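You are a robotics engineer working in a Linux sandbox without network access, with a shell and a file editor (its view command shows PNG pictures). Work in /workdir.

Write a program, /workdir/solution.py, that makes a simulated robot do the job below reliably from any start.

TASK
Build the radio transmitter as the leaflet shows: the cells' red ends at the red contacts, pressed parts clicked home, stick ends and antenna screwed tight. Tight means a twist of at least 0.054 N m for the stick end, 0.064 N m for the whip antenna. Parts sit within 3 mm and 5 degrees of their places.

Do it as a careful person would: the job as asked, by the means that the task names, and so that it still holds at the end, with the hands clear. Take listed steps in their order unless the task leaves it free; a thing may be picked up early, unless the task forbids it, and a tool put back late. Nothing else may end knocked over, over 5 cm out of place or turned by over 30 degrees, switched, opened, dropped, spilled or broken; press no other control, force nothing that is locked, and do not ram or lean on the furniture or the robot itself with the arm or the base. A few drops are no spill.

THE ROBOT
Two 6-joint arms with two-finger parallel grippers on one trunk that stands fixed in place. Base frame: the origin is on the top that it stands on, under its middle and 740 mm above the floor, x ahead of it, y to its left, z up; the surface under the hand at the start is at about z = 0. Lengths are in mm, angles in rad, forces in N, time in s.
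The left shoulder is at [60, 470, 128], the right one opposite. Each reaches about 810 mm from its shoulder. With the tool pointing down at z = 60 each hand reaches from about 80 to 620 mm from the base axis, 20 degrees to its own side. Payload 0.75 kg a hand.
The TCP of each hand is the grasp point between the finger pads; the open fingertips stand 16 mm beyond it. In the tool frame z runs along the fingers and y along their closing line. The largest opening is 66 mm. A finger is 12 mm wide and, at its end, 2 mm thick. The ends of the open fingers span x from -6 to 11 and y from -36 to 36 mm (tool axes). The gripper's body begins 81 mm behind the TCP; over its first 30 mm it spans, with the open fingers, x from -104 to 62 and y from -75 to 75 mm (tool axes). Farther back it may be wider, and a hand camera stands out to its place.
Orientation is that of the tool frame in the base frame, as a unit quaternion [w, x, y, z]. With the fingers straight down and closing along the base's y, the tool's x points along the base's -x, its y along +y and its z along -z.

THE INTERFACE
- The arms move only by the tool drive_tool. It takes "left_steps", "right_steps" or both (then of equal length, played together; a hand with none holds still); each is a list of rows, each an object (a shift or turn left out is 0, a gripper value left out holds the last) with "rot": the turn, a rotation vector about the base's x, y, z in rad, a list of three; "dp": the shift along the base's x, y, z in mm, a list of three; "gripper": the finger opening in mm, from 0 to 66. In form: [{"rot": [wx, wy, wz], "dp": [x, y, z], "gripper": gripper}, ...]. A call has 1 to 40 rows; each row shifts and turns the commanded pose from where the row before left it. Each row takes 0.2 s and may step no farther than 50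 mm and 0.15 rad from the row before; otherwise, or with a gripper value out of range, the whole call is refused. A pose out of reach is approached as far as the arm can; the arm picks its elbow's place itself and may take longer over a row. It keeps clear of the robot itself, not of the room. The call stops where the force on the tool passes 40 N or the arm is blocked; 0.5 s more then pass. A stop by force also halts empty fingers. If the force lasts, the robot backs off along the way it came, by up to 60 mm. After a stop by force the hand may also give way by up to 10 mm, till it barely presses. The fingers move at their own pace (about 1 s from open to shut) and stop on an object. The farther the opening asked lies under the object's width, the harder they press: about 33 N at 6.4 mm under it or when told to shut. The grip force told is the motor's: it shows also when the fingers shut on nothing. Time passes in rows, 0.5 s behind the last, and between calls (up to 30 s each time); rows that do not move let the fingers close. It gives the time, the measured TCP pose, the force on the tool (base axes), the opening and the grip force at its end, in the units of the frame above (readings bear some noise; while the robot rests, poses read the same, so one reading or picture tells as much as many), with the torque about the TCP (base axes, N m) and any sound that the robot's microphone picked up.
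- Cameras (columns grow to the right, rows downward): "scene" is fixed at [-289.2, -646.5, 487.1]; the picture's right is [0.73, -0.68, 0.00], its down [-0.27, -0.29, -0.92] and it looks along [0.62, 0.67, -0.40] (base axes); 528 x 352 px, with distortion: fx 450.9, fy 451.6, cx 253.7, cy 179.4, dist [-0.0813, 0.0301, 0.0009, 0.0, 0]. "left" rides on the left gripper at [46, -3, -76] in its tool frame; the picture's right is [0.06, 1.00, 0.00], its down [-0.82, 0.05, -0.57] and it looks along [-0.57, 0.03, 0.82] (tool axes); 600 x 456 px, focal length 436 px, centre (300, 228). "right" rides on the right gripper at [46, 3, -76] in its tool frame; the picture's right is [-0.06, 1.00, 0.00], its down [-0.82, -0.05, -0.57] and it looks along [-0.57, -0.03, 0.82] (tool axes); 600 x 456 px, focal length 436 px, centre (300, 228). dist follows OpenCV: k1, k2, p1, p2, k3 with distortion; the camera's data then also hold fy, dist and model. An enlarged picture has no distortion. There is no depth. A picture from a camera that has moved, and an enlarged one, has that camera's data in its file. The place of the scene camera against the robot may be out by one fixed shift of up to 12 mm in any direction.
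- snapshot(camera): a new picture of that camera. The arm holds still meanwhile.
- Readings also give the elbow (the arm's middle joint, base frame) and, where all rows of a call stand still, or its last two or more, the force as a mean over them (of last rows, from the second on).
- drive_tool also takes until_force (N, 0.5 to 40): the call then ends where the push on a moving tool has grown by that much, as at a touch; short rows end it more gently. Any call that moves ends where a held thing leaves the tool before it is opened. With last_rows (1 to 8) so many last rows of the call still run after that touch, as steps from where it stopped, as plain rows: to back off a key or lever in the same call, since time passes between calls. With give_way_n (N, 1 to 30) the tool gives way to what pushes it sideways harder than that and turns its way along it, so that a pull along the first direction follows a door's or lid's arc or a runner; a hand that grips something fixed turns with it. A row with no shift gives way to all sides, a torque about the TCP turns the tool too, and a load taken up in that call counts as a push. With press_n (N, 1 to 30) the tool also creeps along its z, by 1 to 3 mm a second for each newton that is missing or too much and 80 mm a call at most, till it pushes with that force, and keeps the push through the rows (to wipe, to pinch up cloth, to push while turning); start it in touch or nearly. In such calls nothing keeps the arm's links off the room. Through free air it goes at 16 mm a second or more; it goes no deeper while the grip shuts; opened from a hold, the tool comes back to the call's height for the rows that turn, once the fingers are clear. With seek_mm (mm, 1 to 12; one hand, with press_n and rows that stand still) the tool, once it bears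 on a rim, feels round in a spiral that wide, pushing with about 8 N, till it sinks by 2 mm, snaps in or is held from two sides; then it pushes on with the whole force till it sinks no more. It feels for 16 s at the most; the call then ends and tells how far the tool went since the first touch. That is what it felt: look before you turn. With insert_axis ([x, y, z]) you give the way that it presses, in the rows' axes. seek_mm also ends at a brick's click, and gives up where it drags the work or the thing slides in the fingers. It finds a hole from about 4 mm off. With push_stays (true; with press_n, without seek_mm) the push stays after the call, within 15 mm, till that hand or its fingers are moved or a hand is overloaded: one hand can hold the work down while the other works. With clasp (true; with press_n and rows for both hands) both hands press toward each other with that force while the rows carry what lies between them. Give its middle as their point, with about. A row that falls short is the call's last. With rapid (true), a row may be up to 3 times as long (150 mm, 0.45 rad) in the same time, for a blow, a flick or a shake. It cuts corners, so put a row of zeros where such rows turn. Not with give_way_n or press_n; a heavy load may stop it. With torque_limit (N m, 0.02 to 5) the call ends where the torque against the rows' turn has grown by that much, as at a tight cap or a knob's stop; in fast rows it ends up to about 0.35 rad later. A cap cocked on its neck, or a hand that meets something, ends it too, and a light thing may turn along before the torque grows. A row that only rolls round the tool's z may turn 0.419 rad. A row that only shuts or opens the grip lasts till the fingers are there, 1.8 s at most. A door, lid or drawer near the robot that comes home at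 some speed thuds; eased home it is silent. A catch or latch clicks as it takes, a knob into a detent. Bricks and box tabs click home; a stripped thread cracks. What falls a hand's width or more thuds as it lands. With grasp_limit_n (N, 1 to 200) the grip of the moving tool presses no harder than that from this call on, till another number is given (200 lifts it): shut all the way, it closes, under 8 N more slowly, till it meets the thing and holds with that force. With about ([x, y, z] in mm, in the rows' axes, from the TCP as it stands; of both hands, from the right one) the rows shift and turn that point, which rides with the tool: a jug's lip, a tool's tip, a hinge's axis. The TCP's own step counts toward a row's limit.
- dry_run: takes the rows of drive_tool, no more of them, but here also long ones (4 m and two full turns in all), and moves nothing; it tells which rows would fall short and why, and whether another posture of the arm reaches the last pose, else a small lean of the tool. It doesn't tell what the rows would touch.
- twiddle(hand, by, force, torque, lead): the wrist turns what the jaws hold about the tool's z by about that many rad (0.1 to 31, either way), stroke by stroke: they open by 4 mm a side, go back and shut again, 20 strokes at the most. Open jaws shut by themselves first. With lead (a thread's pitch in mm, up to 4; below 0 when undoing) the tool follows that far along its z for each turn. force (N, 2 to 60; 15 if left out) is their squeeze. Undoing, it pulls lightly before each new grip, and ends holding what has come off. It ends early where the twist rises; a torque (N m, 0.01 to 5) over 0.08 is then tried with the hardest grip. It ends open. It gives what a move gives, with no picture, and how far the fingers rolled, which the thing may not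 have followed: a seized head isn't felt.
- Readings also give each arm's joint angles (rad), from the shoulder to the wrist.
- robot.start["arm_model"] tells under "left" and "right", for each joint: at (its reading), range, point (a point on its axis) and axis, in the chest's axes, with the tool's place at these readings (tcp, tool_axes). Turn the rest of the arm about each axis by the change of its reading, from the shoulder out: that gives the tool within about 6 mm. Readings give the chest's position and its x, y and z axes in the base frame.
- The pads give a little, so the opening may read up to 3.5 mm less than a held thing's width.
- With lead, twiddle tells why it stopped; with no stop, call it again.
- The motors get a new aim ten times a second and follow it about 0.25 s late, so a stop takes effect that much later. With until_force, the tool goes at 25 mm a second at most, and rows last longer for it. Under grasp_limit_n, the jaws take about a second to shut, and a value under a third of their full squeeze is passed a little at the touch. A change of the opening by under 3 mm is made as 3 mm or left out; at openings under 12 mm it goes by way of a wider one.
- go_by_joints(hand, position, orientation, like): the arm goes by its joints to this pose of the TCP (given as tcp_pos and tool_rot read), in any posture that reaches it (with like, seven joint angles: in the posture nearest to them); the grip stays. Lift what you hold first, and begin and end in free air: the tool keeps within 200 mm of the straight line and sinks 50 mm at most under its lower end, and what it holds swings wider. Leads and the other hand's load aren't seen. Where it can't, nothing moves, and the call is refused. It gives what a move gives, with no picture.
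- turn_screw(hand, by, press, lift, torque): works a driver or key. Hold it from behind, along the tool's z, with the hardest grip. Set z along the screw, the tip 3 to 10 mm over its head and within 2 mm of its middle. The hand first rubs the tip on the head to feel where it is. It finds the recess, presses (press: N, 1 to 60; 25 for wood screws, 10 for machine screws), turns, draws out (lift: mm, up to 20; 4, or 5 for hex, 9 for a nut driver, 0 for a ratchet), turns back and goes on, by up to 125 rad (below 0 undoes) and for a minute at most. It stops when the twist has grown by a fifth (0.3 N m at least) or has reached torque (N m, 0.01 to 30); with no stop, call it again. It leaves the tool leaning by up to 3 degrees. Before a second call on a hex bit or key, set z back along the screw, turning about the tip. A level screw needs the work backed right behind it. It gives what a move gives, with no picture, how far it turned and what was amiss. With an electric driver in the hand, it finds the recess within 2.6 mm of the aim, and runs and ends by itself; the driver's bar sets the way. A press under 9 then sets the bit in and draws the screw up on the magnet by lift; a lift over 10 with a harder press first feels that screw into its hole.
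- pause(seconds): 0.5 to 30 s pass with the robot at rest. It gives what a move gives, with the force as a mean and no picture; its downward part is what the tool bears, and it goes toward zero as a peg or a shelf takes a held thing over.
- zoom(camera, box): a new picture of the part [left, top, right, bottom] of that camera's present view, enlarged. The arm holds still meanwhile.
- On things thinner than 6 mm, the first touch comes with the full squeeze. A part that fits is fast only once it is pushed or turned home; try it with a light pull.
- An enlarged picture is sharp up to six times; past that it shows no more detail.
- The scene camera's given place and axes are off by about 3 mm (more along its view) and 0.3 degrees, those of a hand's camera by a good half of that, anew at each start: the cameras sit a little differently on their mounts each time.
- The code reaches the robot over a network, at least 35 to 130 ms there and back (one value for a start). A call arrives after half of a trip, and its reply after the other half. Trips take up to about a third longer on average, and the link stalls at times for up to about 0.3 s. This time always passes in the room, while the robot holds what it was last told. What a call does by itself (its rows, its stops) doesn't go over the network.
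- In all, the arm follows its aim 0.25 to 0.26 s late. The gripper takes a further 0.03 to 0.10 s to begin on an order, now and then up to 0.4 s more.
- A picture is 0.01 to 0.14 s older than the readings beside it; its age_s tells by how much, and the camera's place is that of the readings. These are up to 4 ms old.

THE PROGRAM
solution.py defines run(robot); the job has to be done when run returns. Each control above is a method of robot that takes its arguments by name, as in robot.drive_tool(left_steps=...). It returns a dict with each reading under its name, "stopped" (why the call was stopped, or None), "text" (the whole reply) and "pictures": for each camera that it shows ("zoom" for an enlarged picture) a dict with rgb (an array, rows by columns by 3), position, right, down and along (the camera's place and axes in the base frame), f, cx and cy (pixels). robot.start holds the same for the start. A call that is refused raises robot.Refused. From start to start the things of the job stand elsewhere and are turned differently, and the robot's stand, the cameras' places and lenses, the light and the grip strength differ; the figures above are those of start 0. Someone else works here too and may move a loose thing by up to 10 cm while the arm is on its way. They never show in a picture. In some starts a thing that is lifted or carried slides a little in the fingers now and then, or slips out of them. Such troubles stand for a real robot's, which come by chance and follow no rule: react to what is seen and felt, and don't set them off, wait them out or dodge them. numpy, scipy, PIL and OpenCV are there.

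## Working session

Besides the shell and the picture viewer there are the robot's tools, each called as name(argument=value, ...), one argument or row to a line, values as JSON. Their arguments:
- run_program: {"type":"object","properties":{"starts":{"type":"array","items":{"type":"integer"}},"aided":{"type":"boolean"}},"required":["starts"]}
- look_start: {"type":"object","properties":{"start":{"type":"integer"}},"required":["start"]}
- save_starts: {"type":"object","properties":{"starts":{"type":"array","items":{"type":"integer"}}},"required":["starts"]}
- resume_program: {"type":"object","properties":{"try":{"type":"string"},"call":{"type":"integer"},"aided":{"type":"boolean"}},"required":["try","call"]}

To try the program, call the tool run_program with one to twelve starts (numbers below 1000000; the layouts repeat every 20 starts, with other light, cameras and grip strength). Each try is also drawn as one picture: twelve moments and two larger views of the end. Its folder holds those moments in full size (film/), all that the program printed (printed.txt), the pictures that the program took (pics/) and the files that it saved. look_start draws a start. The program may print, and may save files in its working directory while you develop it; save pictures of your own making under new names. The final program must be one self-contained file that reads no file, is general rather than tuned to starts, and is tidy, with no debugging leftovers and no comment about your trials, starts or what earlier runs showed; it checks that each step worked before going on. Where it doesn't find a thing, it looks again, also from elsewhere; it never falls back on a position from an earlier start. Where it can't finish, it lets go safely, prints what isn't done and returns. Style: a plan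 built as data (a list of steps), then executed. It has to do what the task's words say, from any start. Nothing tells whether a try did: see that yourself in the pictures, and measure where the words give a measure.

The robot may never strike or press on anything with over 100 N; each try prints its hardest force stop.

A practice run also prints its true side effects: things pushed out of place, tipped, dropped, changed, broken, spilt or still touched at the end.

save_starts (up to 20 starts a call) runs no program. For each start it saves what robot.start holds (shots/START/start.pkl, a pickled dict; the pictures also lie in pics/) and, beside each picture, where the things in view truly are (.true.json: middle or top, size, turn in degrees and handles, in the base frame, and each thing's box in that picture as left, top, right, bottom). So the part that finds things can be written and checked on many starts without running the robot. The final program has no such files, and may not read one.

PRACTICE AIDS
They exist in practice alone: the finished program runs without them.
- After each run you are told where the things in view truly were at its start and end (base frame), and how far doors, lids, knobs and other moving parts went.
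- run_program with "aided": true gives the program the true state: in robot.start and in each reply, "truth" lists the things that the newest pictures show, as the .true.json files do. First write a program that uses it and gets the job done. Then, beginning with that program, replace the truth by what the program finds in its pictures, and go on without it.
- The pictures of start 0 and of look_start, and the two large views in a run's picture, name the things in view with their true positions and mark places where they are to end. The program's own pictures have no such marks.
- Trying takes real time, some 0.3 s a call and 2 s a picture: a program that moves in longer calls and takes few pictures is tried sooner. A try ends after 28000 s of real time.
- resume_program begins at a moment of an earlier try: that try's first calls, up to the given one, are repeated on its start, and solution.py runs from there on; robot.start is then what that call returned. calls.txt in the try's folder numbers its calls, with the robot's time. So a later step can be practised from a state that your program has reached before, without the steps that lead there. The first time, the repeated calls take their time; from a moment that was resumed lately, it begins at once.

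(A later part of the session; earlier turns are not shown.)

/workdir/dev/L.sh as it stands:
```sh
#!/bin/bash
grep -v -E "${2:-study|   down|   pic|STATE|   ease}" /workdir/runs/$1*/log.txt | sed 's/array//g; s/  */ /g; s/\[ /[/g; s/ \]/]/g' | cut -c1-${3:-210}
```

```bash
cd /workdir/dev; cat work.py e7.py e9.py; cat mk.sh
```

```text
from bench import *

# ---------------------------------------------------------------- handling parts


def room(tool, width, points):
    """How far each finger can open beyond a width before it meets one of the points."""
    x, y, z = apply(inv(tool), points).T
    back = 16 - z
    if np.any((back > 88) & (x > -112) & (x < 70) & (np.abs(y) < 83)):
        return np.full(2, -10.0)
    near = (back > -1.5) & (np.abs(x - 3) < 7 + 0.25 * back)
    gap = np.abs(y) - width / 2 - 1.9 - 0.28 * np.maximum(back, 0)
    return np.array([gap[near & (side * y > width / 2 - 1)].min(initial=16.0) for side in (1, -1)])


def within(points, centre, radius):
    return points[np.linalg.norm(points[:, :2] - centre[:2], axis=1) < radius]


class Worker(Bench):
    def __init__(self, robot):
        super().__init__(robot)
        self.gone, self.tall = [], {}

    def survey(self, arm):
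        super().survey(arm)
        for kind in (RED, BLUE, ANTENNA):
            if kind.side == arm.side and all(kind is not k for k, _ in self.gone):
                for _, at in spots(self.views, kind.solids, kind.rest, kind.period, 1):
                    self.tall[kind] = apply(raised(at, 3), kind.points[::4])

    def obstacles(self, but=None):
        """Points on the case and on the tall parts that wait in the tray."""
        return np.vstack([apply(self.case, self.points[self.points[:, 2] > 25][::3])]
                         + [points for kind, points in self.tall.items() if kind is not but])

    def clutter(self, view, part):
        """Points on whatever the picture shows close round a part, taken to be as high as a tray's rim."""
        centre = part.place[:3, 3]
        grid = ground_grid(centre, part.kind.radius + 22, 0.7, 15.0)
        creases, clear = view.colours(grid, view.picture.creases())
        own = np.zeros(grid.shape[:2], np.uint8)
        for solid in part.solids:
            outline_ = (apply(part.place, solid.points)[:, :2] - grid[0, 0, :2]) / 0.7
            cv2.fillConvexPoly(own, cv2.convexHull(np.int32(outline_.round())), 1)
        points = grid[clear & (creases > 0.5) & (cv2.distanceTransform(1 - own, cv2.DIST_L2, 5) * 0.7 > 2.6)]
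        return np.vstack([points + Z, points - 4 * Z])

    def inspect(self, arm, kinds, guess):
        """Takes a close look from above at a place where a part may be, lying in one of these ways."""
        centre = apply(guess, kinds[0].corners.mean(0))
        goal = arm.gaze(centre, 175 + kinds[0].radius * 0.6, spare=(0, 50, 100))
        if goal is None:
            return None
        arm.travel(goal, opening=66)
        view = View(arm, kinds[0].box(guess, 18))
        view.blinds.append((CASE_BOX, inv(view.eye) @ self.case))
        fits = []
        for kind in kinds:
            starts = [at for _, at in spots([view], kind.solids, kind.rest, kind.period, 2)]
            for at, tilt in product(starts + [guess] * (kind is kinds[0]), (0.5, 5)):
                found = view.fit(kind.solids, at, 3, spread((6, 6, 3), (tilt, tilt, 10)))
                fits.append(((found.share - 0.012 * tilt) * min(found.count / 40, 1), kind, found))
        score, kind, found = max(fits, key=lambda f: f[0])
        note("inspect", kind.name, guess[:3, 3], np.array([f[0] for f in fits]), found.count, found.place[:3, 3], rotvec(found.place[:3, :3]) * 57.3)  # dev
        save_overlay(view, kind.solids, found, "inspect")  # dev
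        if score < 0.55:
            return None
        part = Part(kind, kind.level(found.place), found.hold)
        part.around = np.vstack([self.clutter(view, part), within(self.obstacles(kind), centre, 220)])
        return part

    def locate(self, kind):
        arm = self.left if kind.side == "left" else self.right
        for attempt in range(3):
            self.use(arm)
            if attempt:
                self.survey(arm)
            candidates = spots([v for v in self.views if v.arm is arm], kind.solids, kind.rest, kind.period, 5)
            for score, at in candidates:
                if score > 0.8 * candidates[0][0] and all(norm(at[:2, 3] - spot) > 12 for k, spot in self.gone if k is kind):
                    part = self.inspect(arm, [kind], at)
                    if part:
                        return arm, part
        raise Trouble("the %s is not to be seen" % kind.name)

    def grasps(self, arm, part):
        """The ways to take a part where it lies: (score, grasp, width), the best first."""
        options = []
        for grasp, width in part.kind.grasps():
            take = part.place @ grasp
            gap = min(room(take, width, part.around).min(), 70 - width)
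            score = min(arm.comfort(take), arm.comfort(raised(take, 35))) + 0.02 * min(gap, 8) + 0.1 * min(gap - 3, 0) \
                - 0.2 * abs(grasp[2, 0]) - 0.004 * norm(apply(grasp, (3, 0, 16))[:2])
            options.append((score, grasp, width))
        return sorted(options, key=lambda o: -o[0])

    def choose(self, arm, part, seat):
        """The best grasp for taking a part straight to its seat: (score, grasp, width, the seat's turn that suits)."""
        kind, best = part.kind, (-np.inf,)
        points = within(self.points, seat[:3, 3], 130)
        probes = [(15, y, 40) for y in (-70, -50, -30, 30, 50, 70)]
        for ease, grasp, width in self.grasps(arm, part)[:40]:
            for turn in kind.turns():
                at = seat @ turn @ grasp
                put = self.case @ at
                gap = room(at, width, points).min()
                in_sight = (np.abs(apply(at, probes)[:, :2]) < (92, 70)).all(1).mean()
                score = ease + min(arm.comfort(put), arm.comfort(raised(put, kind.entry + 30))) - 0.25 \
                    + 0.05 * in_sight + 0.015 * min(gap, 5) - (gap < 2)
                best = max(best, (score, grasp, width, seat @ turn), key=lambda b: b[0])
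        note("choose", best[0], best[2], best[1][:3, 3], best[1][:3, 0], best[3][:3, 0], "pick alone", self.grasps(arm, part)[0][0])  # dev
        return best

    def pick(self, arm, part, grasp, width):
        kind = part.kind
        gaps = np.clip(room(part.place @ grasp, width, part.around) / 2 + 0.4, 1.2, min(7, (66 - width) / 2))
        opening, aside = width + gaps.sum(), pose(Y * (gaps[0] - gaps[1]) / 2)
        arm.travel(raised(part.place @ grasp @ aside, 32), opening=max(opening, min(66, width + 14)))
        view = View(arm, kind.box(part.place, 6))
        found = view.fit(part.solids, part.place, 2.5, loosen(part.hold, 0.7, 0.3))
        note("hover", gaps, found.share, found.count, offset(part.place, found.place) * DEG, found.place[:3, 3], rotvec(found.place[:3, :3]) * 57.3)  # dev
        save_overlay(view, part.solids, found, "hover")  # dev
        if found.share < 0.5:
            raise Trouble("the %s has moved" % kind.name)
        part.place = kind.level(found.place)
        if arm.width > opening + 1.5:
            arm.grip(opening)
        if not arm.descend(part.place @ grasp @ aside, (22, 13, 7, 3, 0)):
            arm.shift(30 * Z)
            raise Trouble("the fingers met something beside the %s" % kind.name)
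        part.in_hand = inv(arm.tool) @ part.place
        part.in_hand[1, 3] -= apply(part.in_hand, grasp[:3, 3])[1]
        arm.grip(0)
        note("gripped", arm.width, width, arm.force)  # dev
        if not -4.5 < arm.width - width < 1.5:
            arm.grip(opening)
            arm.shift(30 * Z)
            raise Trouble("the fingers missed the %s" % kind.name)
        arm.held, part.width = part, width
        self.gone.append((kind, part.place[:2, 3]))
        self.tall.pop(kind, None)
        arm.shift(22 * Z, pace=6)

    def set_down(self, arm, place, floor=85.0):
        """Carries the held part to a bare place, lowers it till it touches and lets go."""
        part = arm.held
        goal = place @ inv(part.in_hand)
        arm.travel(raised(goal, 22), floor)
        arm.descend(goal, (14, 9))
        arm.shift(-14 * Z, pace=1.5, until_force=4)
        note("set down", offset(goal, arm.tool) * DEG, arm.force, arm.reply["stopped"])  # dev
        part.place = arm.tool @ part.in_hand
        arm.let_go(part.width + 12)

    def stage(self, arm, part, grasp, width, rest, suits):
        """Moves a part to a bare spot near by, to lie as `rest` in the direction that suits best."""
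        kind, space = part.kind, self.open_space()
        from_case = np.linalg.norm(np.maximum(np.abs(apply(inv(self.case), TABLE)[..., :2]) - (94, 66), 0), axis=-1)
        distance = np.linalg.norm(TABLE[..., :2] - part.place[:2, 3], axis=-1)
        reach = np.linalg.norm(TABLE[..., :2] - SHOULDER[arm.side][:2], axis=-1)
        worth = np.minimum(np.minimum(space, from_case - 20), kind.radius + 28) - 0.04 * distance - 0.06 * np.abs(reach - 330)
        worth[TABLE[..., 0] > 400] = -np.inf
        points, best = self.obstacles(kind), (-np.inf,)
        for k in np.argsort(-worth[::6, ::6], axis=None)[:16]:
            for yaw in ROUND:
                place = flat(*TABLE[::6, ::6].reshape(-1, 3)[k, :2], 0, yaw) @ rest
                score = 0.01 * worth[::6, ::6].flat[k] + min(arm.comfort(place @ grasp), arm.comfort(raised(place @ grasp, 40))) \
                    + suits(place) - (room(place @ grasp, width, points).min() < 8)
                best = max(best, (score, place), key=lambda b: b[0])
        note("stage", best[0], best[1][:3, 3])  # dev
        self.pick(arm, part, grasp, width)
        self.set_down(arm, best[1])
        return part.place

    def measure(self, arm):
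        """Sees how the held part sits between the fingers."""
        part, arm.held = arm.held, None
        view = View(arm, part.kind.box(arm.tool @ part.in_hand, 3))
        arm.held = part
        found = view.fit(part.solids, arm.tool @ part.in_hand, 2.5, in_axes(spread((2, 1, 1.2), (2, 3, 2)), arm.tool), 5)
        note("in hand", found.share, found.count, offset(part.in_hand, inv(arm.tool) @ found.place) * DEG, (inv(arm.tool) @ found.place)[:3, 3], arm.width)  # dev
        save_overlay(view, part.solids, found, "hand")  # dev
        part.in_hand = inv(arm.tool) @ found.place

    def sight(self, arm, points=None):
        """Puts the case's place right by a picture from where the hand is."""
        view = View(arm, points)
        found = view.fit(self.solids, self.case, 2, spread((2, 2, 0.7), (0.25, 0.25, 0.7)), 5)
        note("sight", found.share, found.count, offset(self.case, found.place) * DEG)  # dev
        save_overlay(view, self.solids, found, "case")  # dev
        self.case = found.place

    def aim(self, arm, seat):
        """The tool's pose that puts the held part on its seat."""
        part = arm.held
        place, now = self.case @ seat, arm.tool @ part.in_hand
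        if not part.kind.period:
            place = pose(place[:3, 3], swing(now[:3, 2], place[:3, 2]) @ now[:3, :3])
        return place @ inv(part.in_hand)

    def present(self, arm, seat):
        """Carries the held part to its seat and lowers it till it just enters."""
        kind = arm.held.kind
        arm.travel(raised(self.case @ seat @ inv(arm.held.in_hand), kind.entry + 28))
        self.measure(arm)
        self.sight(arm)
        arm.descend(self.aim(arm, seat), kind.entry + np.array([22, 15, 9, 5]))
        self.sight(arm)
        goal = self.aim(arm, seat)
        for height in 3.5, 2.6, 1.8, 1.2, 0.7:
            if not arm.descend(goal, [kind.entry + height], False) or (height < 3 and norm(offset(arm.tool, goal)[:2]) < 0.5):
                break
        arm.descend(goal, kind.entry - np.array([0.5, 2.5]), False)
        return goal

    def hole_end(self, arm, part):
        """Turns a lying stick end's frame so that its x points to the end with the hole."""
        grid = ground_grid((0, 0), 3.5, 0.25, 0.0)
        face = grid[np.linalg.norm(grid, axis=-1) < 3.5][None, :, ::-1] + (10, 0, 6)
        marks = []
        for turn in part.kind.turns():
            place = part.place @ turn
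            goal = arm.gaze(place[:3, 3], 225, heading(place[:3, 0]) + np.array([0, -0.3, 0.3]), (0, 0.1), (0, 40))
            if goal is None:
                marks.append(0.045)
                continue
            arm.travel(goal)
            view = View(arm, part.kind.box(place, 8))
            found = view.fit(part.solids, place, 2, loosen(part.hold, (0.5, 0.5, 2), 0.3))
            part.place, part.hold = part.kind.level(found.place) @ inv(turn), found.hold
            marks.append(float(np.log(view.colours(apply(part.place @ turn, face))[0].mean(-1) + 12).std()))
            note("end", marks[-1], found.share, part.place[:3, 3])  # dev
            save_overlay(view, part.solids, found, "end")  # dev
        part.place = part.place @ part.kind.turns()[int(np.argmax(marks))]

    def stand_up(self, arm, part):
        """Sets a lying stick end on its open end. Gives where it stands."""
        self.hole_end(arm, part)
        turn = grip_turn(0, 0.58)
        grasp = pose(np.array([0, 0, 4.2]) - turn @ (3, 0, 16), turn)
        gap, ease = room(part.place @ grasp, 12, part.around).min(), min(arm.comfort(raised(part.place @ grasp, h)) for h in (0, 35))
        note("lean grasp", gap, ease)  # dev
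        if gap < 4 or ease < 0.03:
            _, plain, width = self.grasps(arm, part)[0]
            points = self.obstacles()
            return LYING_STICK, self.stage(arm, part, plain, width, np.eye(4), lambda place: arm.comfort(place @ grasp)
                                           - (room(place @ grasp, 12, points).min() < 8))
        upright = pose(10.9 * Z, rot(Y * 1.4)) @ pose(-6 * Z)
        place = self.stage(arm, part, grasp, 12, upright, lambda place: arm.comfort(pose(place[:3, 3] + 30 * Z, grip_turn(math.pi))))
        return STICK, flat(*apply(place, (10, 0, 6))[:2], 2)

    def ease(self, places, seats):
        """For places of the case (x, y, yaw), how far inside its arm's reach the worst of the seats lies, in mm."""
        margins = []
        for side, seat in seats:
            at = places[:, 0] + 1j * places[:, 1] + complex(*seat[:2, 3]) * np.exp(1j * places[:, 2]) - complex(*SHOULDER[side][:2])
            margins += [564 - np.abs(at), (LIMITS[1, 0] - np.abs(np.angle(at))) * np.abs(at), 410 - at.real - SHOULDER[side][0]]
        return np.min(margins, axis=0)

    def move_case(self, seats):
        """Sets the case where the arms reach all of the seats well."""
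        places = np.stack(np.meshgrid(np.arange(200, 330, 5.0), np.arange(-90, 70, 5.0), np.radians(np.arange(0, 360, 10))), -1).reshape(-1, 3)
        border = np.array([complex(x, y) for x in np.linspace(-94, 94, 25) for y in np.linspace(-66, 66, 19)])
        under = (places[:, :1] + 1j * places[:, 1:2] + border * np.exp(1j * places[:, 2:]) - complex(*TABLE[0, 0, :2])) / 3
        space = self.open_space()[under.imag.round().astype(int), np.maximum(under.real.round().astype(int), 0)].min(1)
        worth = np.minimum(self.ease(places, seats), 30) + 0.5 * np.minimum(space, 15) - 200 * (space < 4)
        x, y, yaw = places[worth.argmax()]
        goal = flat(x, y, self.case[2, 3], yaw)
        note("case goal", x, y, yaw * 57.3, worth.max(), space[worth.argmax()])  # dev
        options = [(min(arm.comfort(raised(at @ grasp, h)) for at in (self.case, goal) for h in (0, 40)) - 0.2 * abs(grasp[2, 0])
                    - 0.002 * abs(grasp[0, 3]), arm, grasp, width) for arm in self.arms for grasp, width in CASE.grasps()]
        score, arm, grasp, width = max(options, key=lambda o: o[0])
        note("case grasp", score, arm.side, grasp[:3, 3], grasp[:3, 0])  # dev
        self.use(arm)
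        part = Part(CASE, self.case, spread(1.5, 0.5))
        part.solids, part.around = self.solids, self.points[:0]
        self.pick(arm, part, grasp, width)
        self.set_down(arm, goal, 32)
        self.case = part.place
        return arm
P=[(CELL,flat(-42,-38,10.3)),(CELL,flat(42,-38,10.3)),(MODULE,flat(0,16,6.5)),(RED,flat(-50,20,6.5)),(BLUE,flat(50,20,6.5)),(PLATE,flat(0,0,30)),(SCREEN,flat(0,-36,33.1)),(KNOB,flat(-74,54,35)),(KNOB,flat(74,54,35)),(STICK,flat(-50,20,42.1)),(STICK,flat(50,20,42.1)),(ANTENNA,flat(0,54,35.1))]
def run(robot):
    robot=Counted(robot); LOG.append(open('log.txt','w')); t=time.time()
    try:
        b=Worker(robot)
        for a in b.arms: b.study_case(a,[(1.5,.5),(-1.5,.5),(0,.1),(2.4,.1),(-2.4,.1)]); b.survey(a)
        note('case',b.case[:3,3],heading(b.case[:3,0])*57.3)
        arm=b.move_case([(k.side,s) for k,s in P]); c0=b.case
        for a in sorted(b.arms,key=lambda a:a is b.right): b.study_case(a,[(1.1,0.1),(-1.1,0.1)])
        note('case',b.case[:3,3],heading(b.case[:3,0])*57.3,offset(c0,b.case)*DEG)
        for n,(kind,seat) in enumerate(P):
            note('=====',kind.name,time.time()-t); dump_state(b,n)
            if kind is STICK: break
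            arm,part=b.locate(kind); score,grasp,width,seat2=b.choose(arm,part,seat)
            s2,g2,w2=b.grasps(arm,part)[0]
            if score<s2-.25:
                part=b.inspect(arm,[kind],b.stage(arm,part,g2,w2,kind.rest,lambda p:0)); score,grasp,width,seat2=b.choose(arm,part,seat)
            seat=seat2; b.pick(arm,part,grasp,width); arm.heard=[]
            goal=b.present(arm,seat); note('goal',goal[:3,3])
            h=arm.press(goal[2,3]-3,33 if kind not in(RED,BLUE) else 12); note('pressed',h-goal[2,3],offset(goal,arm.tool)*DEG,arm.force,arm.width)
            arm.let_go(width+6)
            v=View(arm,kind.box(b.case@seat,25)); c=v.fit(b.solids,b.case,2,spread((2,2,.7),(.25,.25,.7)),5,[(kind.solids,b.case@seat)])
            f=v.fit(kind.solids,c.place@seat,2,spread(2,2),5,[(b.solids,c.place)]); save_overlay(v,kind.solids,f,'set')
            note('set',c.share,offset(b.case,c.place)*DEG,f.share,offset(seat,inv(c.place)@f.place)*DEG,[(x['name'],x['centre'],x['yaw'],x['foot_top_z']) for x in robot.last['truth'] if kind.name==x['name'][-len(kind.name):]])
            b.case=c.place
            b.solids=(b.solids if kind is not PLATE else b.solids[len(CASE_FLOOR):])+[s.moved(seat) for s in kind.solids]; b.points=np.vstack([b.points,apply(seat,kind.points)])
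        b.survey(b.right); dump_state(b,'sticks',truth=robot.start['truth']); note(time.time()-t)
    except Exception: note(traceback.format_exc())
def tr(robot,name):
    robot.snapshot(camera='right'); return [(x['name'][:5],x['centre'],x['yaw'],x['tilt']) for x in robot.last.get('truth',[]) if (name in x['name'] and x['centre'][2]>40) or 'case' in x['name']]
def at_roll(arm,part,roll,tip):
    t=grip_turn(0); t=t@rot(Z*(roll+arm.bias[5]-backward(arm.side,pose(part.place[:3,3],t))[5]))
    return pose(part.place[:3,3]+tip*Z-t@(3,0,16),t)
def regrip(b,arm,part,roll,tip,F):
    arm.let_go(part.width+12,16); arm.move(raised(at_roll(arm,part,roll,tip),18))
    view=View(arm,part.kind.box(part.place,8)); f=view.fit(part.solids,part.place,2.5,spread((3,3,1),1)); save_overlay(view,part.solids,f,'re')
    note('refit',f.share,offset(part.place,f.place)*DEG); part.place=f.place
    arm.descend(at_roll(arm,part,roll,tip),(11,6,3,0)); arm.drive([{'gripper':0.0},{}],grasp_limit_n=F); part.in_hand=inv(arm.tool)@part.place
    note('shut',arm.width,arm.reply['right_finger_force'],part.in_hand[:3,3])
def lean(arm,F):
    J=jacobian(arm.side,arm.read); s=-J@(J[2]/STIFFNESS)*F; arm.shift(s[:3],s[3:],pace=3); return s
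def turn(arm,part,angle,step,s,still=1,**o):
    z=(rot(s[3:])@forward('right',arm.read+SAG+PLAY*arm.way)[:3,:3])[:,2]; n=int(angle/step+.5)
    about=forward('right',arm.read)[:3,:3]@np.r_[part.in_hand[0,3],0,0]
    r=arm.drive([{'rot':list(z*step)}]*n+[{}]*still,about=list(about),**o); part.place=pose((arm.tool@part.in_hand)[:3,3]); return r
def run(robot):
    robot=Counted(robot); LOG.append(open('log.txt','w')); t=time.time()
    try:
        b,more=load_state(robot,'/workdir/runs/024_start0/state_stic.pkl'); arm=b.right; goal=more['goal']; part=arm.held; part.place=pose((arm.tool@part.in_hand)[:3,3]); tight=False
        for stroke in range(7):
            regrip(b,arm,part,-2.7,3,12); s=lean(arm,4); note('leaned',arm.tool[:3,3],arm.force,tr(robot,'stick'))
            for k in range(5):
                r=turn(arm,part,1.05,.15,s,3,torque_limit=.05); note('  ',arm.read[5],arm.tool[:3,3],arm.force,r['right_torque'],arm.width,tr(robot,'stick'))
                if r['stopped']: tight=True; break
            if tight: break
            arm.shift(-s[:3],-s[3:])
        dump_state(b,'tight',part=part)
        for F in(12,20,200):
            regrip(b,arm,part,-2.,3,F); s=lean(arm,4)
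            for k in range(12):
                r=turn(arm,part,.05,.025,s,0); t1=r['right_torque'][2]; r=arm.drive([{}]*5); note('  ',arm.read[5],arm.force,t1,r['right_torque'][2],arm.width,tr(robot,'stick'))
            arm.shift(-s[:3],-s[3:])
    except Exception: note(traceback.format_exc())
#!/bin/bash
# joins modules into solution.py
cd /workdir/dev; cat "$@" | grep -v -E '^from (geom|fit|kin|arm|shapes|find|bench|parts|job|work) import' > ../solution.py
```

View /workdir/start0/pics/000_scene.png

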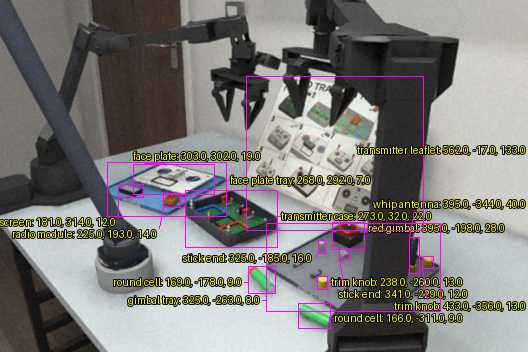

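```bash
cd /workdir; ls runs; dev/L.sh 023 'study|   down|   pic|   ease|   press' 170 | head -120
```

```text
002_start1
003_start0
004_start0
005_start0
006_start0
006_start1
006_start8
007_start0
007_start8
008_start0
009_start0
010_start1
011_start1
012_start1
013_start2
013_start4
013_start5
013_start8
014_start10
015_start1
016_start1
017_start0
018_start0
019_start0
020_start0
021_start0
022_start0
023_start0
024_start0
025_start0
026_start0
027_start21
027_start22
027_start23
027_start24
027_start25
027_start26
027_start27
027_start28
027_start29
027_start30
027_start32
027_start36
case? left 0.4 0.77 314 [264.52 17.67 9.95] 84.32
case? right 0.38 0.77 322 [273.44 13.26 -2.5] 84.55
case [275.36 36.96 0.06] 85.25
case goal 260.0 -20.0 90.01 24.96 18.0
case grasp 0.19 left [-3. -64.5 35.] [1. 0. 0.]
case? left 0.41 0.82 340 [280.07 39.37 0.34] 85.82
hover [7. 7.] 0.68 280 [-0.84 -0.49 -0.34 0.02 0.33 0.04] [279.23 38.89 -0.] [0.26 0.25 85.86]
gripped 2.6 3 [-4.8 7.4 0.6]
 SAID left stopped in row 11 (left hand): the force on the tool changed by as much as was asked; the commanded pose now lies on the row's line, as far along as t
set down [-0.29 -0.32 -1.47 -0.2 -0.28 -0.06] [0.7 -1.8 1.8] stopped in row 11 (left hand): the force on the tool changed by as much as was asked; the commanded pose now 
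case? left 0.48 0.81 339 [260.18 -18.95 0.48] 89.17
case? right 0.45 0.77 326 [255.12 -21.44 1.13] 88.7
case? right 0.48 0.8 333 [255.05 -21.64 1.04] 88.71
case [254.68 -21.47 -0.1] 88.74 [-5.2 -1.09 1.65 0.21 0.28 -1.2]
===== cell 107.88
STATE 0 call 88
inspect cell [174.4 -306.14 3.] [0.97 0.93 0.02 0.1 0.97 0.92] 101 [172.59 -307.11 -1.74] [0.03 0.02 -81.71]
choose -0.45 17.7 [3. 0. 20.] [-1. 0. 0.] [1. 0. 0.] pick alone -0.49
hover [1.2 7.] 1.0 145 [-0.23 -0.28 1.03 -0.06 -0.05 -0.1] [172.36 -307.39 -0.71] [0.01 -0.06 -81.81]
gripped 16.6 17.7 [-1.3 -2.1 6.3]
in hand 0.86 104 [1.01 -0.41 -0.74 -0.37 -1.79 0.28] [4.71 -0.49 19.66] 16.6
sight 0.87 309 [-0.07 0.36 -0.28 0.07 -0.09 -0.05]
sight 0.83 293 [0.01 -0.37 -0.06 -0.02 0.05 -0.02]
goal [291.17 -59.08 29.36]
pressed -6.94 [0.71 0.18 -7.02 0.09 0.31 -0.5] [-2.3 -2.9 14.2] 13.8
set 0.75 [0.16 -0.07 0.01 -0.01 0.1 -0.19] 0.36 [0.33 -0.54 0.17 0.1 0.05 -1.6] [('round cell', [169.0, -178.0, 9.0], 76.0, [-3.0, 21.0]), ('round cell', [288.0, -70.0, 2
===== cell 149.65
STATE 1 call 131
inspect cell [175.9 -177.14 3.] [0.98 0.93 0.07 0.11 0.98 0.94] 107 [173.66 -174.06 -1.99] [-0.05 0.02 76.79]
choose 0.34 17.7 [3. 0. 20.] [-1. 0. 0.] [1. 0. 0.] pick alone 0.28
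hover [7. 7.] 1.0 147 [0.39 0.34 0.7 0.12 -0.03 -0.11] [174.04 -173.71 -1.29] [0.06 -0.07 76.68]
gripped 16.6 17.7 [-0.1 1.2 4.8]
in hand 0.99 123 [0.79 -0.27 -1.92 -0.48 -0.24 0.47] [4.36 -0.27 18.12] 16.6
sight 0.75 250 [0.16 -0.02 -0.05 -0.02 -0.06 -0.05]
sight 0.74 253 [0.02 -0.13 0.38 0.01 0.07 0.04]
goal [293.76 23.67 28.28]
 SAID right heard: snap
pressed 0.45 [0.65 -0.1 0.45 0.11 -0.14 -0.39] [-4.9 -9.7 5.6] 16.6
set 0.8 [0.03 0.57 -0.14 -0.07 0.18 0.19] 0.64 [-0.97 -0.07 0.31 0.07 -0.17 -0.8] [('round cell', [292.0, 15.0, 19.0], 88.0, [7.0, 31.0]), ('round cell', [289.0, -69.0, 2
===== radio module 185.58
STATE 2 call 167
case? left 0.48 0.79 327 [260.32 -18.57 -0.08] 89.04
inspect radio module [228.39 198.39 3.] [0.96 0.93 0.24 0.21 0.98 0.94] 101 [227.66 198.84 2.69] [-0. 0. 121.52]
choose 0.35 26.1 [0. -3. 23.5] [-0. 1. 0.] [1. 0. 0.] pick alone 0.35
hover [7. 4.32] 1.0 194 [0.82 0.64 1.06 0.02 0.07 0.01] [228.48 199.48 3.75] [0.08 0.02 121.52]
gripped 24.8 26.1 [-1.7 1.5 4.3]
in hand 0.73 162 [-1.04 -0.7 -1.21 0.02 -0.15 -0.04] [1.67 -0.56 22.14] 24.8
sight 0.74 403 [-0.27 -0.18 -0.85 0.03 -0.11 0.06]
sight 0.9 405 [0.09 -0.2 0.17 -0.07 -0.04 0.04]
goal [245.81 -18.03 27.83]
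 SAID left heard: snap
pressed -1.1 [0.52 -0.1 -1.04 0.22 0.26 0.12] [-2.8 5.9 2.5] 24.8
set 0.79 [-0.15 0.15 -0.09 0.02 0.2 -0.04] 0.93 [-0.07 -0.36 -1.08 0.35 0.29 0.04] [('radio module', [236.0, -25.0, 15.0], 88.0, [6.0, 24.0])]
===== red gimbal 242.57
STATE 3 call 216
case? right 0.48 0.75 308 [255.28 -21.31 0.55] 88.78
inspect red gimbal [401.64 -189.88 3.] [0.89 0.83 0.13 0.09 0.49 0.45] 237 [400.78 -191.62 4.77] [-0.03 0.14 0.57]
choose -0.14 45.8 [-3. -0. 27.] [1. 0. 0.] [1. 0. 0.] pick alone -0.17
hover [7. 1.2] 0.75 310 [-0.94 0.09 -0.11 -0.09 -0.46 0.] [399.84 -191.53 4.66] [-0.12 -0.32 0.57]
gripped 44.9 45.8 [-0.5 -0.9 4.1]
in hand 0.73 365 [0.57 -0.59 -0.38 0.3 0.17 0.21] [3.51 -0.57 25.3] 44.9
sight 0.56 166 [-0.83 -0.25 -0.49 0.09 0.09 -0.17]
sight 0.62 215 [0.32 0.06 0.03 0.03 0.08 -0.08]
goal [233.96 -74.33 31.87]
pressed -0.68 [-0.01 0.22 -0.68 0.55 -0.04 0.03] [-1.6 -1.4 5.5] 44.9
set 0.51 [-0.37 -0.06 -0.5 0.09 0.08 0.04] 0.78 [-0.1 -0.37 -0.68 0.12 -0.36 -0.14] [('red gimbal', [231.0, -75.0, 28.0], -2.0, [6.0, 50.0])]
===== blue gimbal 298.6
STATE 4 call 261
inspect blue gimbal [326.45 -320.42 3.] [0.87 0.82 0.2 0.15 0.87 0.82] 239 [324.76 -322.43 4.43] [0.02 0.06 50.98]
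choose 0.33 45.8 [-0. 6.87 25.76] [0. -0.97 0.25] [-1. 0. 0.] pick alone 0.33
hover [7. 7.] 0.81 320 [-0.4 0.32 0.03 -0.04 -0.14 -0.] [324.36 -322.11 4.45] [-0.08 -0.05 50.97]
gripped 44.9 45.8 [-1.4 -1.6 3.6]
in hand 0.64 339 [0.44 -0.3 -0.81 -0.34 0.44 0.43] [0.32 -0.43 24.99] 44.9
sight 0.71 230 [0.95 0.22 0.26 -0.05 -0.11 0.15]
sight 0.82 340 [-0.32 0.25 0.12 -0.02 -0.13 0.09]
goal [242.47 29.58 30.77]
pressed -0.06 [0.06 -0.14 -0.15 0.04 0.52 0.06] [3.4 4.2 7.3] 44.9
set 0.84 [-0.24 0.68 -0.3 -0.03 -0.05 -0.27] 0.64 [-0.43 0.23 -0.65 0.29 -0.07 -0.13] [('blue gimbal', [234.0, 25.0, 28.0], -2.0, [6.0, 50.0])]
===== face plate 345.51
STATE 5 call 304
case? left 0.46 0.67 309 [260.11 -18.38 -0.26] 88.83
inspect face plate [303.03 307.7 11.] [0.96 0.91 0.43 0.36 0.96 0.91] 341 [303.41 308.58 13.6] [-0.17 0.1 -72.81]
choose 0.34 24 [0. 0. 22.] [-0. 1. 0.] [1. 0. 0.] pick alone 0.34
hover [7. 7.] 0.88 218 [0.36 0.75 -0.67 0.07 0.17 0.04] [303.77 309.33 12.93] [-0.22 0.3 -72.77]
gripped 23.1 24 [-2.2 0.9 4.4]
in hand 0.78 200 [0.89 -0.67 -1.19 0.13 -0.17 0.1] [0.81 -0.58 21.02] 23.1
sight 0.8 182 [-0.19 0.06 -0.79 0.07 -0.01 0.42]
sight 0.76 187 [0.02 -0.14 -0.11 -0.01 0.06 0.03]
goal [260.81 -17.91 49.86]
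 SAID left heard: snap, snap
 SAID left stopped in row 3 (left hand): the force on the tool passed its limit at 40 N (the readings are from after the stop); the commanded pose is now the mea
pressed -1.63 [-0.44 0.97 -1.63 0.07 -0.53 -0.27] [-1.5 2.4 -1.7] 23.3
set 0.81 [-0.06 0.81 0.01 0.03 0.04 -0.53] 0.74 [-0.09 0.17 0.69 -0.23 0.08 -0.07] [('face plate', [252.0, -25.0, 36.0], 87.0, [26.0, 46.0])]
===== screen 416.13
STATE 6 call 355
inspect screen [182.01 319.75 3.] [0.99 0.94 0.25 0.21 0.99 0.94] 193 [181.46 318.42 5.16] [0. 0.04 107.2]
choose 0.43 58 [0. -3. 21.5] [-0. 1. 0.] [1. 0. 0.] pick alone 0.36
hover [4. 4.] 0.99 285 [0.71 0.79 -0.5 -0.05 0.28 0.04] [182.17 319.21 4.66] [0.23 0.27 107.23]
gripped 56.8 58 [2.9 -1.3 4.9]
in hand 0.86 331 [-0.25 -0.51 -1.04 0.07 2.83 -0.01] [3.24 -0.64 20.91] 56.8
sight 1.0 143 [-0.12 -0.4 0.69 -0.04 -0.04 -0.13]
sight 0.97 120 [0.07 0.03 -0.03 -0. 0.01 0.01]
goal [298.12 -18.5 53.63]
 SAID left heard: snap
pressed -1.13 [0.32 -0.11 -0.96 0.22 0.17 -0.23] [1.7 -4.1 1.] 56.8
set 0.97 [0.05 -0.01 -0.02 -0.01 0.01 0.08] 0.78 [0.14 -0.07 -0.53 1.91 -0.71 -0.04] [('screen', [288.0, -26.0, 39.0], -93.0, [33.0, 45.0])]
===== trim knob 471.9
STATE 7 call 400
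case? right 0.64 0.89 187 [255. -20. 0.58] 88.42
inspect trim knob [244.86 -255.16 3.] [0.85 0.8 0.85 0.8] 151 [244.12 -255.84 4.51] [-0.02 0.02 3.03]
choose 0.36 17 [4.85 -4.85 18.76] [-0.69 0.69 0.25] [-0. -1. 0.] pick alone 0.36
hover [6.98 7.] 0.74 175 [-0.07 -0.2 0.27 -0.31 -0.09 0.36] [244.05 -256.04 4.78] [-0.33 -0.06 3.39]
gripped 15.6 17 [1.7 1.1 5.8]
in hand 0.6 165 [0.77 -0.58 -0.78 0.38 0.06 0.15] [2.97 -0.59 19.11] 15.6
sight 0.83 141 [-0.64 -0.09 -0.3 -0.01 0.04 -0.01]
sight 0.8 127 [0.51 -0.1 0.07 -0.02 0.03 -0.08]
goal [204.28 -97.73 53.26]
 SAID right heard: snap
pressed -0.49 [-0.37 0.11 -0.47 -0.38 0.13 -0.05] [-1.9 -3.9 2.3] 15.6
set 0.32 [0.21 -0.08 0.12 0. 0.02 0.04] 0.75 [-1.19 1.58 -0.92 -0.56 0.43 -0.08] [('trim knob', [194.0, -97.0, 43.0], 169.0, [35.0, 50.0]), ('trim knob', [432.0, -356.0, 
```

```bash
cd /workdir; ls runs/023_start0 runs/024_start0 | head -120 | tr '\n' ' '; echo; grep -n -E "press|SAID|=====" runs/023_start0/log.txt | sed 's/array//g; s/  */ /g; s/\[ /[/g; s/ \]/]/g' | cut -c1-150 | head -90; cat dev/e8.py
```

```text
runs/023_start0: calls.txt film film.png log.txt o001_hover.jpg o002_inspect.jpg o003_hover.jpg o004_hand.jpg o005_case.jpg o006_case.jpg o007_set.jpg o008_inspect.jpg o009_hover.jpg o010_hand.jpg o011_case.jpg o012_case.jpg o013_set.jpg o014_inspect.jpg o015_hover.jpg o016_hand.jpg o017_case.jpg o018_case.jpg o019_set.jpg o020_inspect.jpg o021_hover.jpg o022_hand.jpg o023_case.jpg o024_case.jpg o025_set.jpg o026_inspect.jpg o027_hover.jpg o028_hand.jpg o029_case.jpg o030_case.jpg o031_set.jpg o032_inspect.jpg o033_hover.jpg o034_hand.jpg o035_case.jpg o036_case.jpg o037_set.jpg o038_inspect.jpg o039_hover.jpg o040_hand.jpg o041_case.jpg o042_case.jpg o043_set.jpg o044_inspect.jpg o045_hover.jpg o046_hand.jpg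 o047_case.jpg o048_case.jpg o049_set.jpg o050_inspect.jpg o051_hover.jpg o052_hand.jpg o053_case.jpg o054_case.jpg o055_set.jpg pics printed.txt solution.py state_0.pkl state_1.pkl state_2.pkl state_3.pkl state_4.pkl state_5.pkl state_6.pkl state_7.pkl state_8.pkl state_9.pkl state_sticks.pkl  runs/024_start0: calls.txt film film.png log.txt o001_inspect.jpg o002_hover.jpg o003_hand.jpg o004_case.jpg o005_case.jpg o006_set.jpg o007_inspect.jpg o008_hover.jpg o009_hand.jpg o010_case.jpg o011_case.jpg o012_set.jpg pics printed.txt solution.py state_stic.pkl state_whip.pkl 
27: SAID left stopped in row 11 (left hand): the force on the tool changed by as much as was asked; the commanded pose now lies on the row's line, as 
37:===== cell 107.88
65: press 1.16 [291.75 -59.41 35.31] [-1.24 0.11 0.] [-3.4 -5.9 11.] 16.6
66: press 2.45 [291.83 -59.42 34.33] [-1.36 0.06 0.] [-5.3 -9.7 11.5] 16.6
67: press 4.53 [291.83 -59.42 34.33] [-1.36 0.06 0.] [-2.3 -4.3 16.7] 16.6
68: press 7.03 [291.91 -59.43 34.34] [-1.36 0.05 0.] [-2.9 -5.3 17.9] 16.6
69: press 9.53 [291.91 -59.43 34.34] [-1.36 0.05 0.] [-2.3 -3.6 20.9] 16.6
70: press 11.74 [291.91 -59.26 34.04] [-1.23 0.09 0.] [-4.4 -7. 22.1] 16.6
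71: press 13.28 [292.05 -59.01 33.2] [-1.15 -0.05 0.] [-4.5 -7.9 21.] 16.6
72: press 14.31 [292.29 -59.08 32.09] [-1.27 0. 0.] [-4.4 -6.2 22.8] 16.6
73: press 13.87 [292.17 -58.81 29.67] [-1.31 0.04 0.] [-0.6 -1.7 22.9] 16.6
74: press 15.3 [292.15 -58.74 29.6] [-1.31 0.04 0.] [-2.4 -7.1 24.5] 16.6
75: press 17.55 [292.2 -58.67 29.39] [-1.27 0.01 0.] [-2. -4.8 26.1] 16.6
76: press 12.99 [291.98 -58.97 22.42] [-1.55 0.18 0.] [-0.3 -0.5 24.6] 13.8
77:pressed -6.94 [0.71 0.18 -7.02 0.09 0.31 -0.5] [-2.3 -2.9 14.2] 13.8
80:===== cell 149.65
108: press 1.09 [294.22 23.51 34.08] [-0.14 -0.42 0.] [-5.5 -13. 6.8] 16.6
109: press 1.5 [294.51 23.44 32.27] [-0.07 -0.57 0.] [0.8 -0.4 9.2] 16.6
110: press 2.2 [294.4 23.58 31.29] [0.02 -0.61 0.] [0.1 -1.7 8.8] 16.6
111: press 3.02 [294.51 23.34 30.2] [0.03 -0.62 0.] [-1.7 -2.9 9.6] 16.6
112: SAID right heard: snap
113: press 3.49 [294.41 23.57 28.73] [-0.03 -0.59 0.] [-5.1 -11.4 8.6] 16.6
114:pressed 0.45 [0.65 -0.1 0.45 0.11 -0.14 -0.39] [-4.9 -9.7 5.6] 16.6
117:===== radio module 185.58
149: press 1.39 [245.49 -18.13 30.4] [-0.17 0.16 0.] [-3.1 10. 1.4] 24.8
150: press 1.77 [246.1 -17.67 28.35] [0.02 0.24 0.] [-3.4 8.7 -0.3] 24.8
151: press 3.17 [246.08 -17.83 28.1] [-0. 0.34 0.] [-3.1 7.9 2.1] 24.8
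152: press 5.2 [246.24 -18.46 27.78] [-0.22 0.26 0.] [2.4 -4. 10.4] 24.8
153: press 7.65 [246.25 -18.4 27.86] [-0.21 0.26 0.] [-1.9 5.3 8.3] 24.8
154: press 9.91 [246.24 -18.39 27.62] [-0.26 0.24 0.] [2.6 -3.3 13.5] 24.8
155: press 12.32 [246.32 -18.38 27.63] [-0.27 0.24 0.] [1.2 -1.7 13.6] 24.8
156: press 14.82 [246.32 -18.38 27.63] [-0.27 0.24 0.] [-2.6 5.6 13.2] 24.8
157: press 17.32 [246.24 -18.39 27.62] [-0.26 0.24 0.] [1. -2.4 16.6] 24.8
158: press 19.74 [246.29 -18.3 27.55] [-0.21 0.15 0.] [-1. 4.6 16.9] 24.8
159: SAID left heard: snap
160: press 21.39 [246.37 -18.11 26.72] [-0.12 0.18 0.] [1.7 -3.6 20.9] 24.8
161:pressed -1.1 [0.52 -0.1 -1.04 0.22 0.26 0.12] [-2.8 5.9 2.5] 24.8
164:===== red gimbal 242.57
195: press 0.0 [233.51 -74.47 35.6] [-0.1 0.02 0.] [-0.3 1.1 2.7] 44.9
196: press 0.0 [233.81 -74.24 33.85] [-0.08 0. 0.] [-0.1 0.8 2.4] 44.9
197: press 0.35 [233.77 -74.34 32.71] [-0. -0.03 0.] [0.2 1.1 3.3] 44.9
198: press 0.67 [233.77 -74.4 31.29] [0.16 -0.1 0.] [0. 2.7 5.1] 44.9
199: press 2.28 [233.76 -74.33 31.22] [0.16 -0.1 0.] [-0.4 1.3 8.8] 44.9
200: press 4.71 [233.85 -74.23 31.19] [0.13 -0.09 0.] [-2.9 -5.7 10.1] 44.9
201: press 7.2 [233.95 -74.11 31.19] [0.18 -0.11 0.] [0.6 2.7 15.2] 44.9
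202:pressed -0.68 [-0.01 0.22 -0.68 0.55 -0.04 0.03] [-1.6 -1.4 5.5] 44.9
205:===== blue gimbal 298.6
236: press 0.2 [242.58 29.66 35.8] [0.23 14.53 0.] [-1.5 -4.8 1.8] 44.9
237: press 0.68 [242.66 29.85 34.64] [0.33 14.47 0.] [1. 2.6 1.7] 44.9
238: press 1.81 [242.7 29.84 33.98] [0.33 14.47 0.] [1.1 -0.1 3.9] 44.9
239: press 1.42 [242.61 29.49 31.46] [0.41 14.41 0.] [0.9 1.1 0.9] 44.9
240: press 2.24 [242.42 29.45 30.78] [0.41 14.41 0.] [0.6 -1.3 5.5] 44.9
241: press 4.23 [242.42 29.54 30.73] [0.42 14.42 0.] [-4.2 -11.3 5.7] 44.9
242: press 6.68 [242.41 29.52 30.7] [0.41 14.41 0.] [1.7 3.3 11.4] 44.9
243: press 9.28 [242.42 29.65 30.81] [0.37 14.44 0.] [-4.4 -11.5 9.6] 44.9
244: press 11.68 [242.43 29.57 30.71] [0.35 14.44 0.] [1.1 1.6 14.] 44.9
245:pressed -0.06 [0.06 -0.14 -0.15 0.04 0.52 0.06] [3.4 4.2 7.3] 44.9
248:===== face plate 345.51
280: press 1.45 [261.43 -19.22 58.15] [-1.15 -0.38 0.] [2.5 -6.1 14.5] 23.1
281: press 3.83 [261.42 -19.15 58.06] [-1.33 -0.45 0.] [2.5 -6.5 15.5] 23.1
282: press 6.28 [261.45 -19.22 58.04] [-1.36 -0.47 0.] [1.8 -2.2 15.7] 23.1
283: press 8.68 [261.36 -19.22 57.95] [-1.35 -0.46 0.] [0.9 -1.9 16.1] 23.1
284: press 11.09 [261.27 -19.04 57.89] [-1.37 -0.36 0.] [-1.2 2.5 14.5] 23.1
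285: press 13.4 [261.23 -19.14 57.73] [-1.32 -0.34 0.] [0.8 -2. 20.7] 23.1
286: press 15.91 [261.18 -19.04 57.8] [-1.36 -0.36 0.] [4.1 -6.7 23.7] 23.1
287: press 18.35 [261.25 -19.04 57.75] [-1.43 -0.49 0.] [-1. 2.7 22.7] 23.1
288: press 20.87 [261.13 -18.92 57.78] [-1.38 -0.47 0.] [-1.8 1.9 22.9] 23.1
289: press 23.44 [261.33 -19.18 57.85] [-1.47 -0.51 0.] [3.2 -6.7 30.7] 23.1
290: press 25.98 [261.29 -19.06 57.89] [-1.42 -0.49 0.] [0.4 0.3 27.9] 23.1
291: press 28.39 [261.28 -19.05 57.8] [-1.41 -0.48 0.] [0.8 -1.6 30.9] 23.1
292: press 30.72 [261.22 -19.04 57.67] [-1.38 -0.47 0.] [0.6 -2.1 32.5] 23.1
293: press 33.2 [261.18 -18.98 57.7] [-1.03 -0.52 0.] [-3.9 8.3 28.4] 23.1
294: SAID left heard: snap, snap
295: SAID left stopped in row 3 (left hand): the force on the tool passed its limit at 40 N (the readings are from after the stop); the commanded pose
296:pressed -1.63 [-0.44 0.97 -1.63 0.07 -0.53 -0.27] [-1.5 2.4 -1.7] 23.3
299:===== screen 416.13
327: press 0.18 [298.34 -18.85 55.54] [0.79 -2.44 0.] [2.2 -5.5 1.8] 56.8
328: press 0.68 [298.25 -18.97 54.43] [0.69 -2.48 0.] [5.4 -10.4 5.8] 56.8
329: press 2.2 [298.37 -19.16 54.13] [0.49 -2.56 0.] [3.9 -9.3 8.1] 56.8
330: press 4.74 [298.26 -18.76 54.34] [0.46 -2.58 0.] [-1.6 2.3 3.3] 56.8
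331: press 7.07 [298.29 -18.76 54.16] [0.4 -2.61 0.] [3.4 -9.5 8.6] 56.8
332: press 9.13 [298.13 -18.44 53.8] [0.45 -2.59 0.] [4.4 -10.4 9.6] 56.8
333: press 11.43 [298.14 -18.4 53.75] [0.45 -2.71 0.] [2.9 -6.3 10.1] 56.8
334: press 13.83 [298.13 -18.39 53.67] [0.46 -2.71 0.] [1.6 -3.5 10.2] 56.8
335: press 16.3 [298.15 -18.4 53.67] [0.58 -2.66 0.] [-2.8 4.8 8.] 56.8
336: press 18.47 [298.14 -18.4 53.35] [0.55 -2.67 0.] [3.9 -8. 16.1] 56.8
337: press 20.88 [298.09 -18.31 53.39] [0.42 -2.73 0.] [-1.1 1.9 14.3] 56.8
338: press 23.38 [298.09 -18.27 53.39] [0.6 -2.65 0.] [-2. 4. 15.2] 56.8
339: press 25.59 [298.56 -18.05 53.09] [0.53 -2.68 0.] [3.8 -8.8 19.2] 56.8
340: SAID left heard: snap
def tr(robot,name): return [{k:v for k,v in x.items() if k not in('box','name','size')} for x in robot.last.get('truth',[]) if name in x['name']]
def run(robot):
    robot=Counted(robot); LOG.append(open('log.txt','w')); t=time.time()
    try:
        b,more=load_state(robot,'/workdir/runs/023_start0/state_sticks.pkl'); arm=b.right
        for kind,seat,guess in((STICK,flat(-50,20,42.1),flat(331,-179,6)),(ANTENNA,flat(0,54,35.1),flat(401,-338,6))):
            part=b.inspect(arm,[kind,LYING_STICK] if kind is STICK else [kind],guess)
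            score,grasp,width,seat=b.choose(arm,part,seat); b.pick(arm,part,grasp,width)
            goal=b.present(arm,seat); note('goal',goal[:3,3])
            h=arm.press(goal[2,3]-3,9); note('pressed',h-goal[2,3],offset(goal,arm.tool)*DEG,arm.force,arm.width); dump_state(b,kind.name[:4],goal=goal)
            for k in range(4):
                r=arm.twiddle(12,force=15,torque=kind.twist*1.3,lead=.7); note('tw',offset(goal,arm.tool)*DEG,arm.force,arm.width,r['stopped'],[k for k in r if k[:4] not in('left','righ')])
                if r['stopped']: break
            arm.shift(70*Z,pace=10); v=View(arm,kind.box(b.case@seat,25)); f=v.fit(kind.solids,b.case@seat,2,spread(2,2),5); save_overlay(v,kind.solids,f,'set'); note(tr(robot,kind.name))
    except Exception: note(traceback.format_exc())
```

View /workdir/start0/pics/000_right.png

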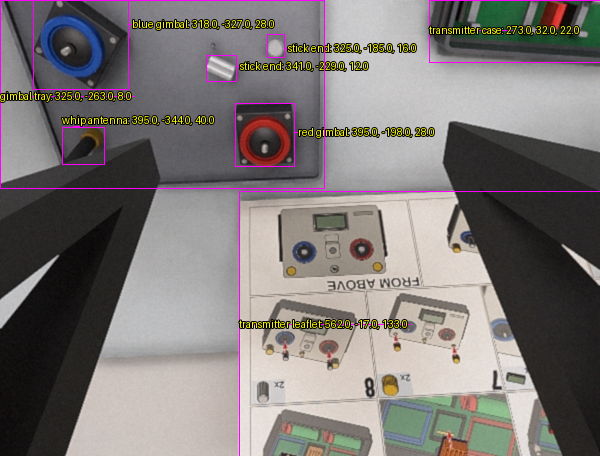

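```bash
cd /workdir/dev; cat t_stick.py t_parts.py e10.py
```

```text
from t_parts import *
import glob
def truth(D,name='stick end'):
    T=[x for x in D['truth'] if name in x['name']]
    for z in D['zooms']:
        for x in z[4]:
            if name in x['name'] and all(norm(np.subtract(x['centre'],y['centre']))>5 for y in T): T.append(x)
    return T
if __name__=='__main__':
  for f in sorted(glob.glob('../runs/027*/shots.pkl')):
    D,V=loadviews(f); T=truth(D); out=[]
    O=[(x['centre'],r) for n,r in(('d gimbal',42),('e gimbal',42),('knob',18),('cell',38)) for x in truth(D,n)]
    for k in(LYING_STICK,STICK):
        C=knurled_spots(V,k is LYING_STICK,40)
        C=[c for c in C if min(norm(c[1][:2,3]-x['centre'][:2]) for x in T)<18 or all(norm(c[1][:2,3]-p[:2]-(5,4))>r for p,r in O)]
        for x in [x for x in T if (x['tilt']>45)==(k is LYING_STICK)]:
            d=[norm(at[:2,3]-x['centre'][:2]) for _,at in C]; i=[j for j in range(len(d)) if d[j]<22]; out.append(('ly' if x['tilt']>45 else 'up',i[0] if i else None,round(C[i[0]][0],2) if i else 0))
        out.append([round(c[0],2) for c in C if min(norm(c[1][:2,3]-x['centre'][:2]) for x in T)>22][:2])
    print(f[8:19],out)
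from bench import *
from dbg import *
import time,sys
class FA:
    def __init__(s,side,cal): s.side=side; s.bias,s.mount,s.read_mount=cal
class FV(View):
    eye=None
    def __init__(v,data,eye,arm,width=66):
        v.picture=Picture(data); v.eye=eye; v.arm=arm; v.data=data; v.blinds=[([f],inv(arm.mount)@flat(0,s*(width/2-1.5),1.5)) for f,s in zip(FINGERS,(1,-1))]
def loadviews(f):
    D=load(f); A={s:FA(s,D['cal'][s]) for s in D['cal']}; V=[FV(d,e,A[s]) for s,d,e in D['views']]
    for v in V: v.case=D['case']; v.blinds.append((CASE_BOX,inv(v.eye)@v.case))
    return D,V
def run(robot):
    robot=Counted(robot); LOG.append(open('log.txt','w')); t=time.time()
    try:
        b=Worker(robot); arm=b.right
        b.study_case(arm,[(1.5,.5),(-1.5,.5),(0,.1),(2.4,.1),(-2.4,.1)]); b.survey(arm)
        out=dict(views=[(v.arm.side,v.data,v.eye) for v in b.views],cal={a.side:(a.bias,a.mount,a.read_mount) for a in b.arms},case=b.case,truth=robot.start.get('truth'),zooms=[])
        C=[s for k in(LYING_STICK,STICK) for s in spots(b.views,k.solids,k.rest,k.period,5)]
        P=[at[:3,3] for _,at,_ in C]; T=[np.array(x['centre'])+(5,4,0) for x in robot.start['truth'] if x['name']=='stick end']; done=[]
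        for p in T+P:
            if any(norm((p-d)[:2])<12 for d in done): continue
            done.append(p); goal=arm.gaze(np.r_[p[:2],12],180,spare=(0,50,100))
            if goal is None: continue
            arm.travel(goal); v=View(arm,LYING_STICK.box(flat(*p[:2],3),18)); out['zooms'].append((p,v.data,v.eye,arm.width,robot.last['truth']))
        pickle.dump(out,open('shots.pkl','wb'))
    except Exception: note(traceback.format_exc())
```

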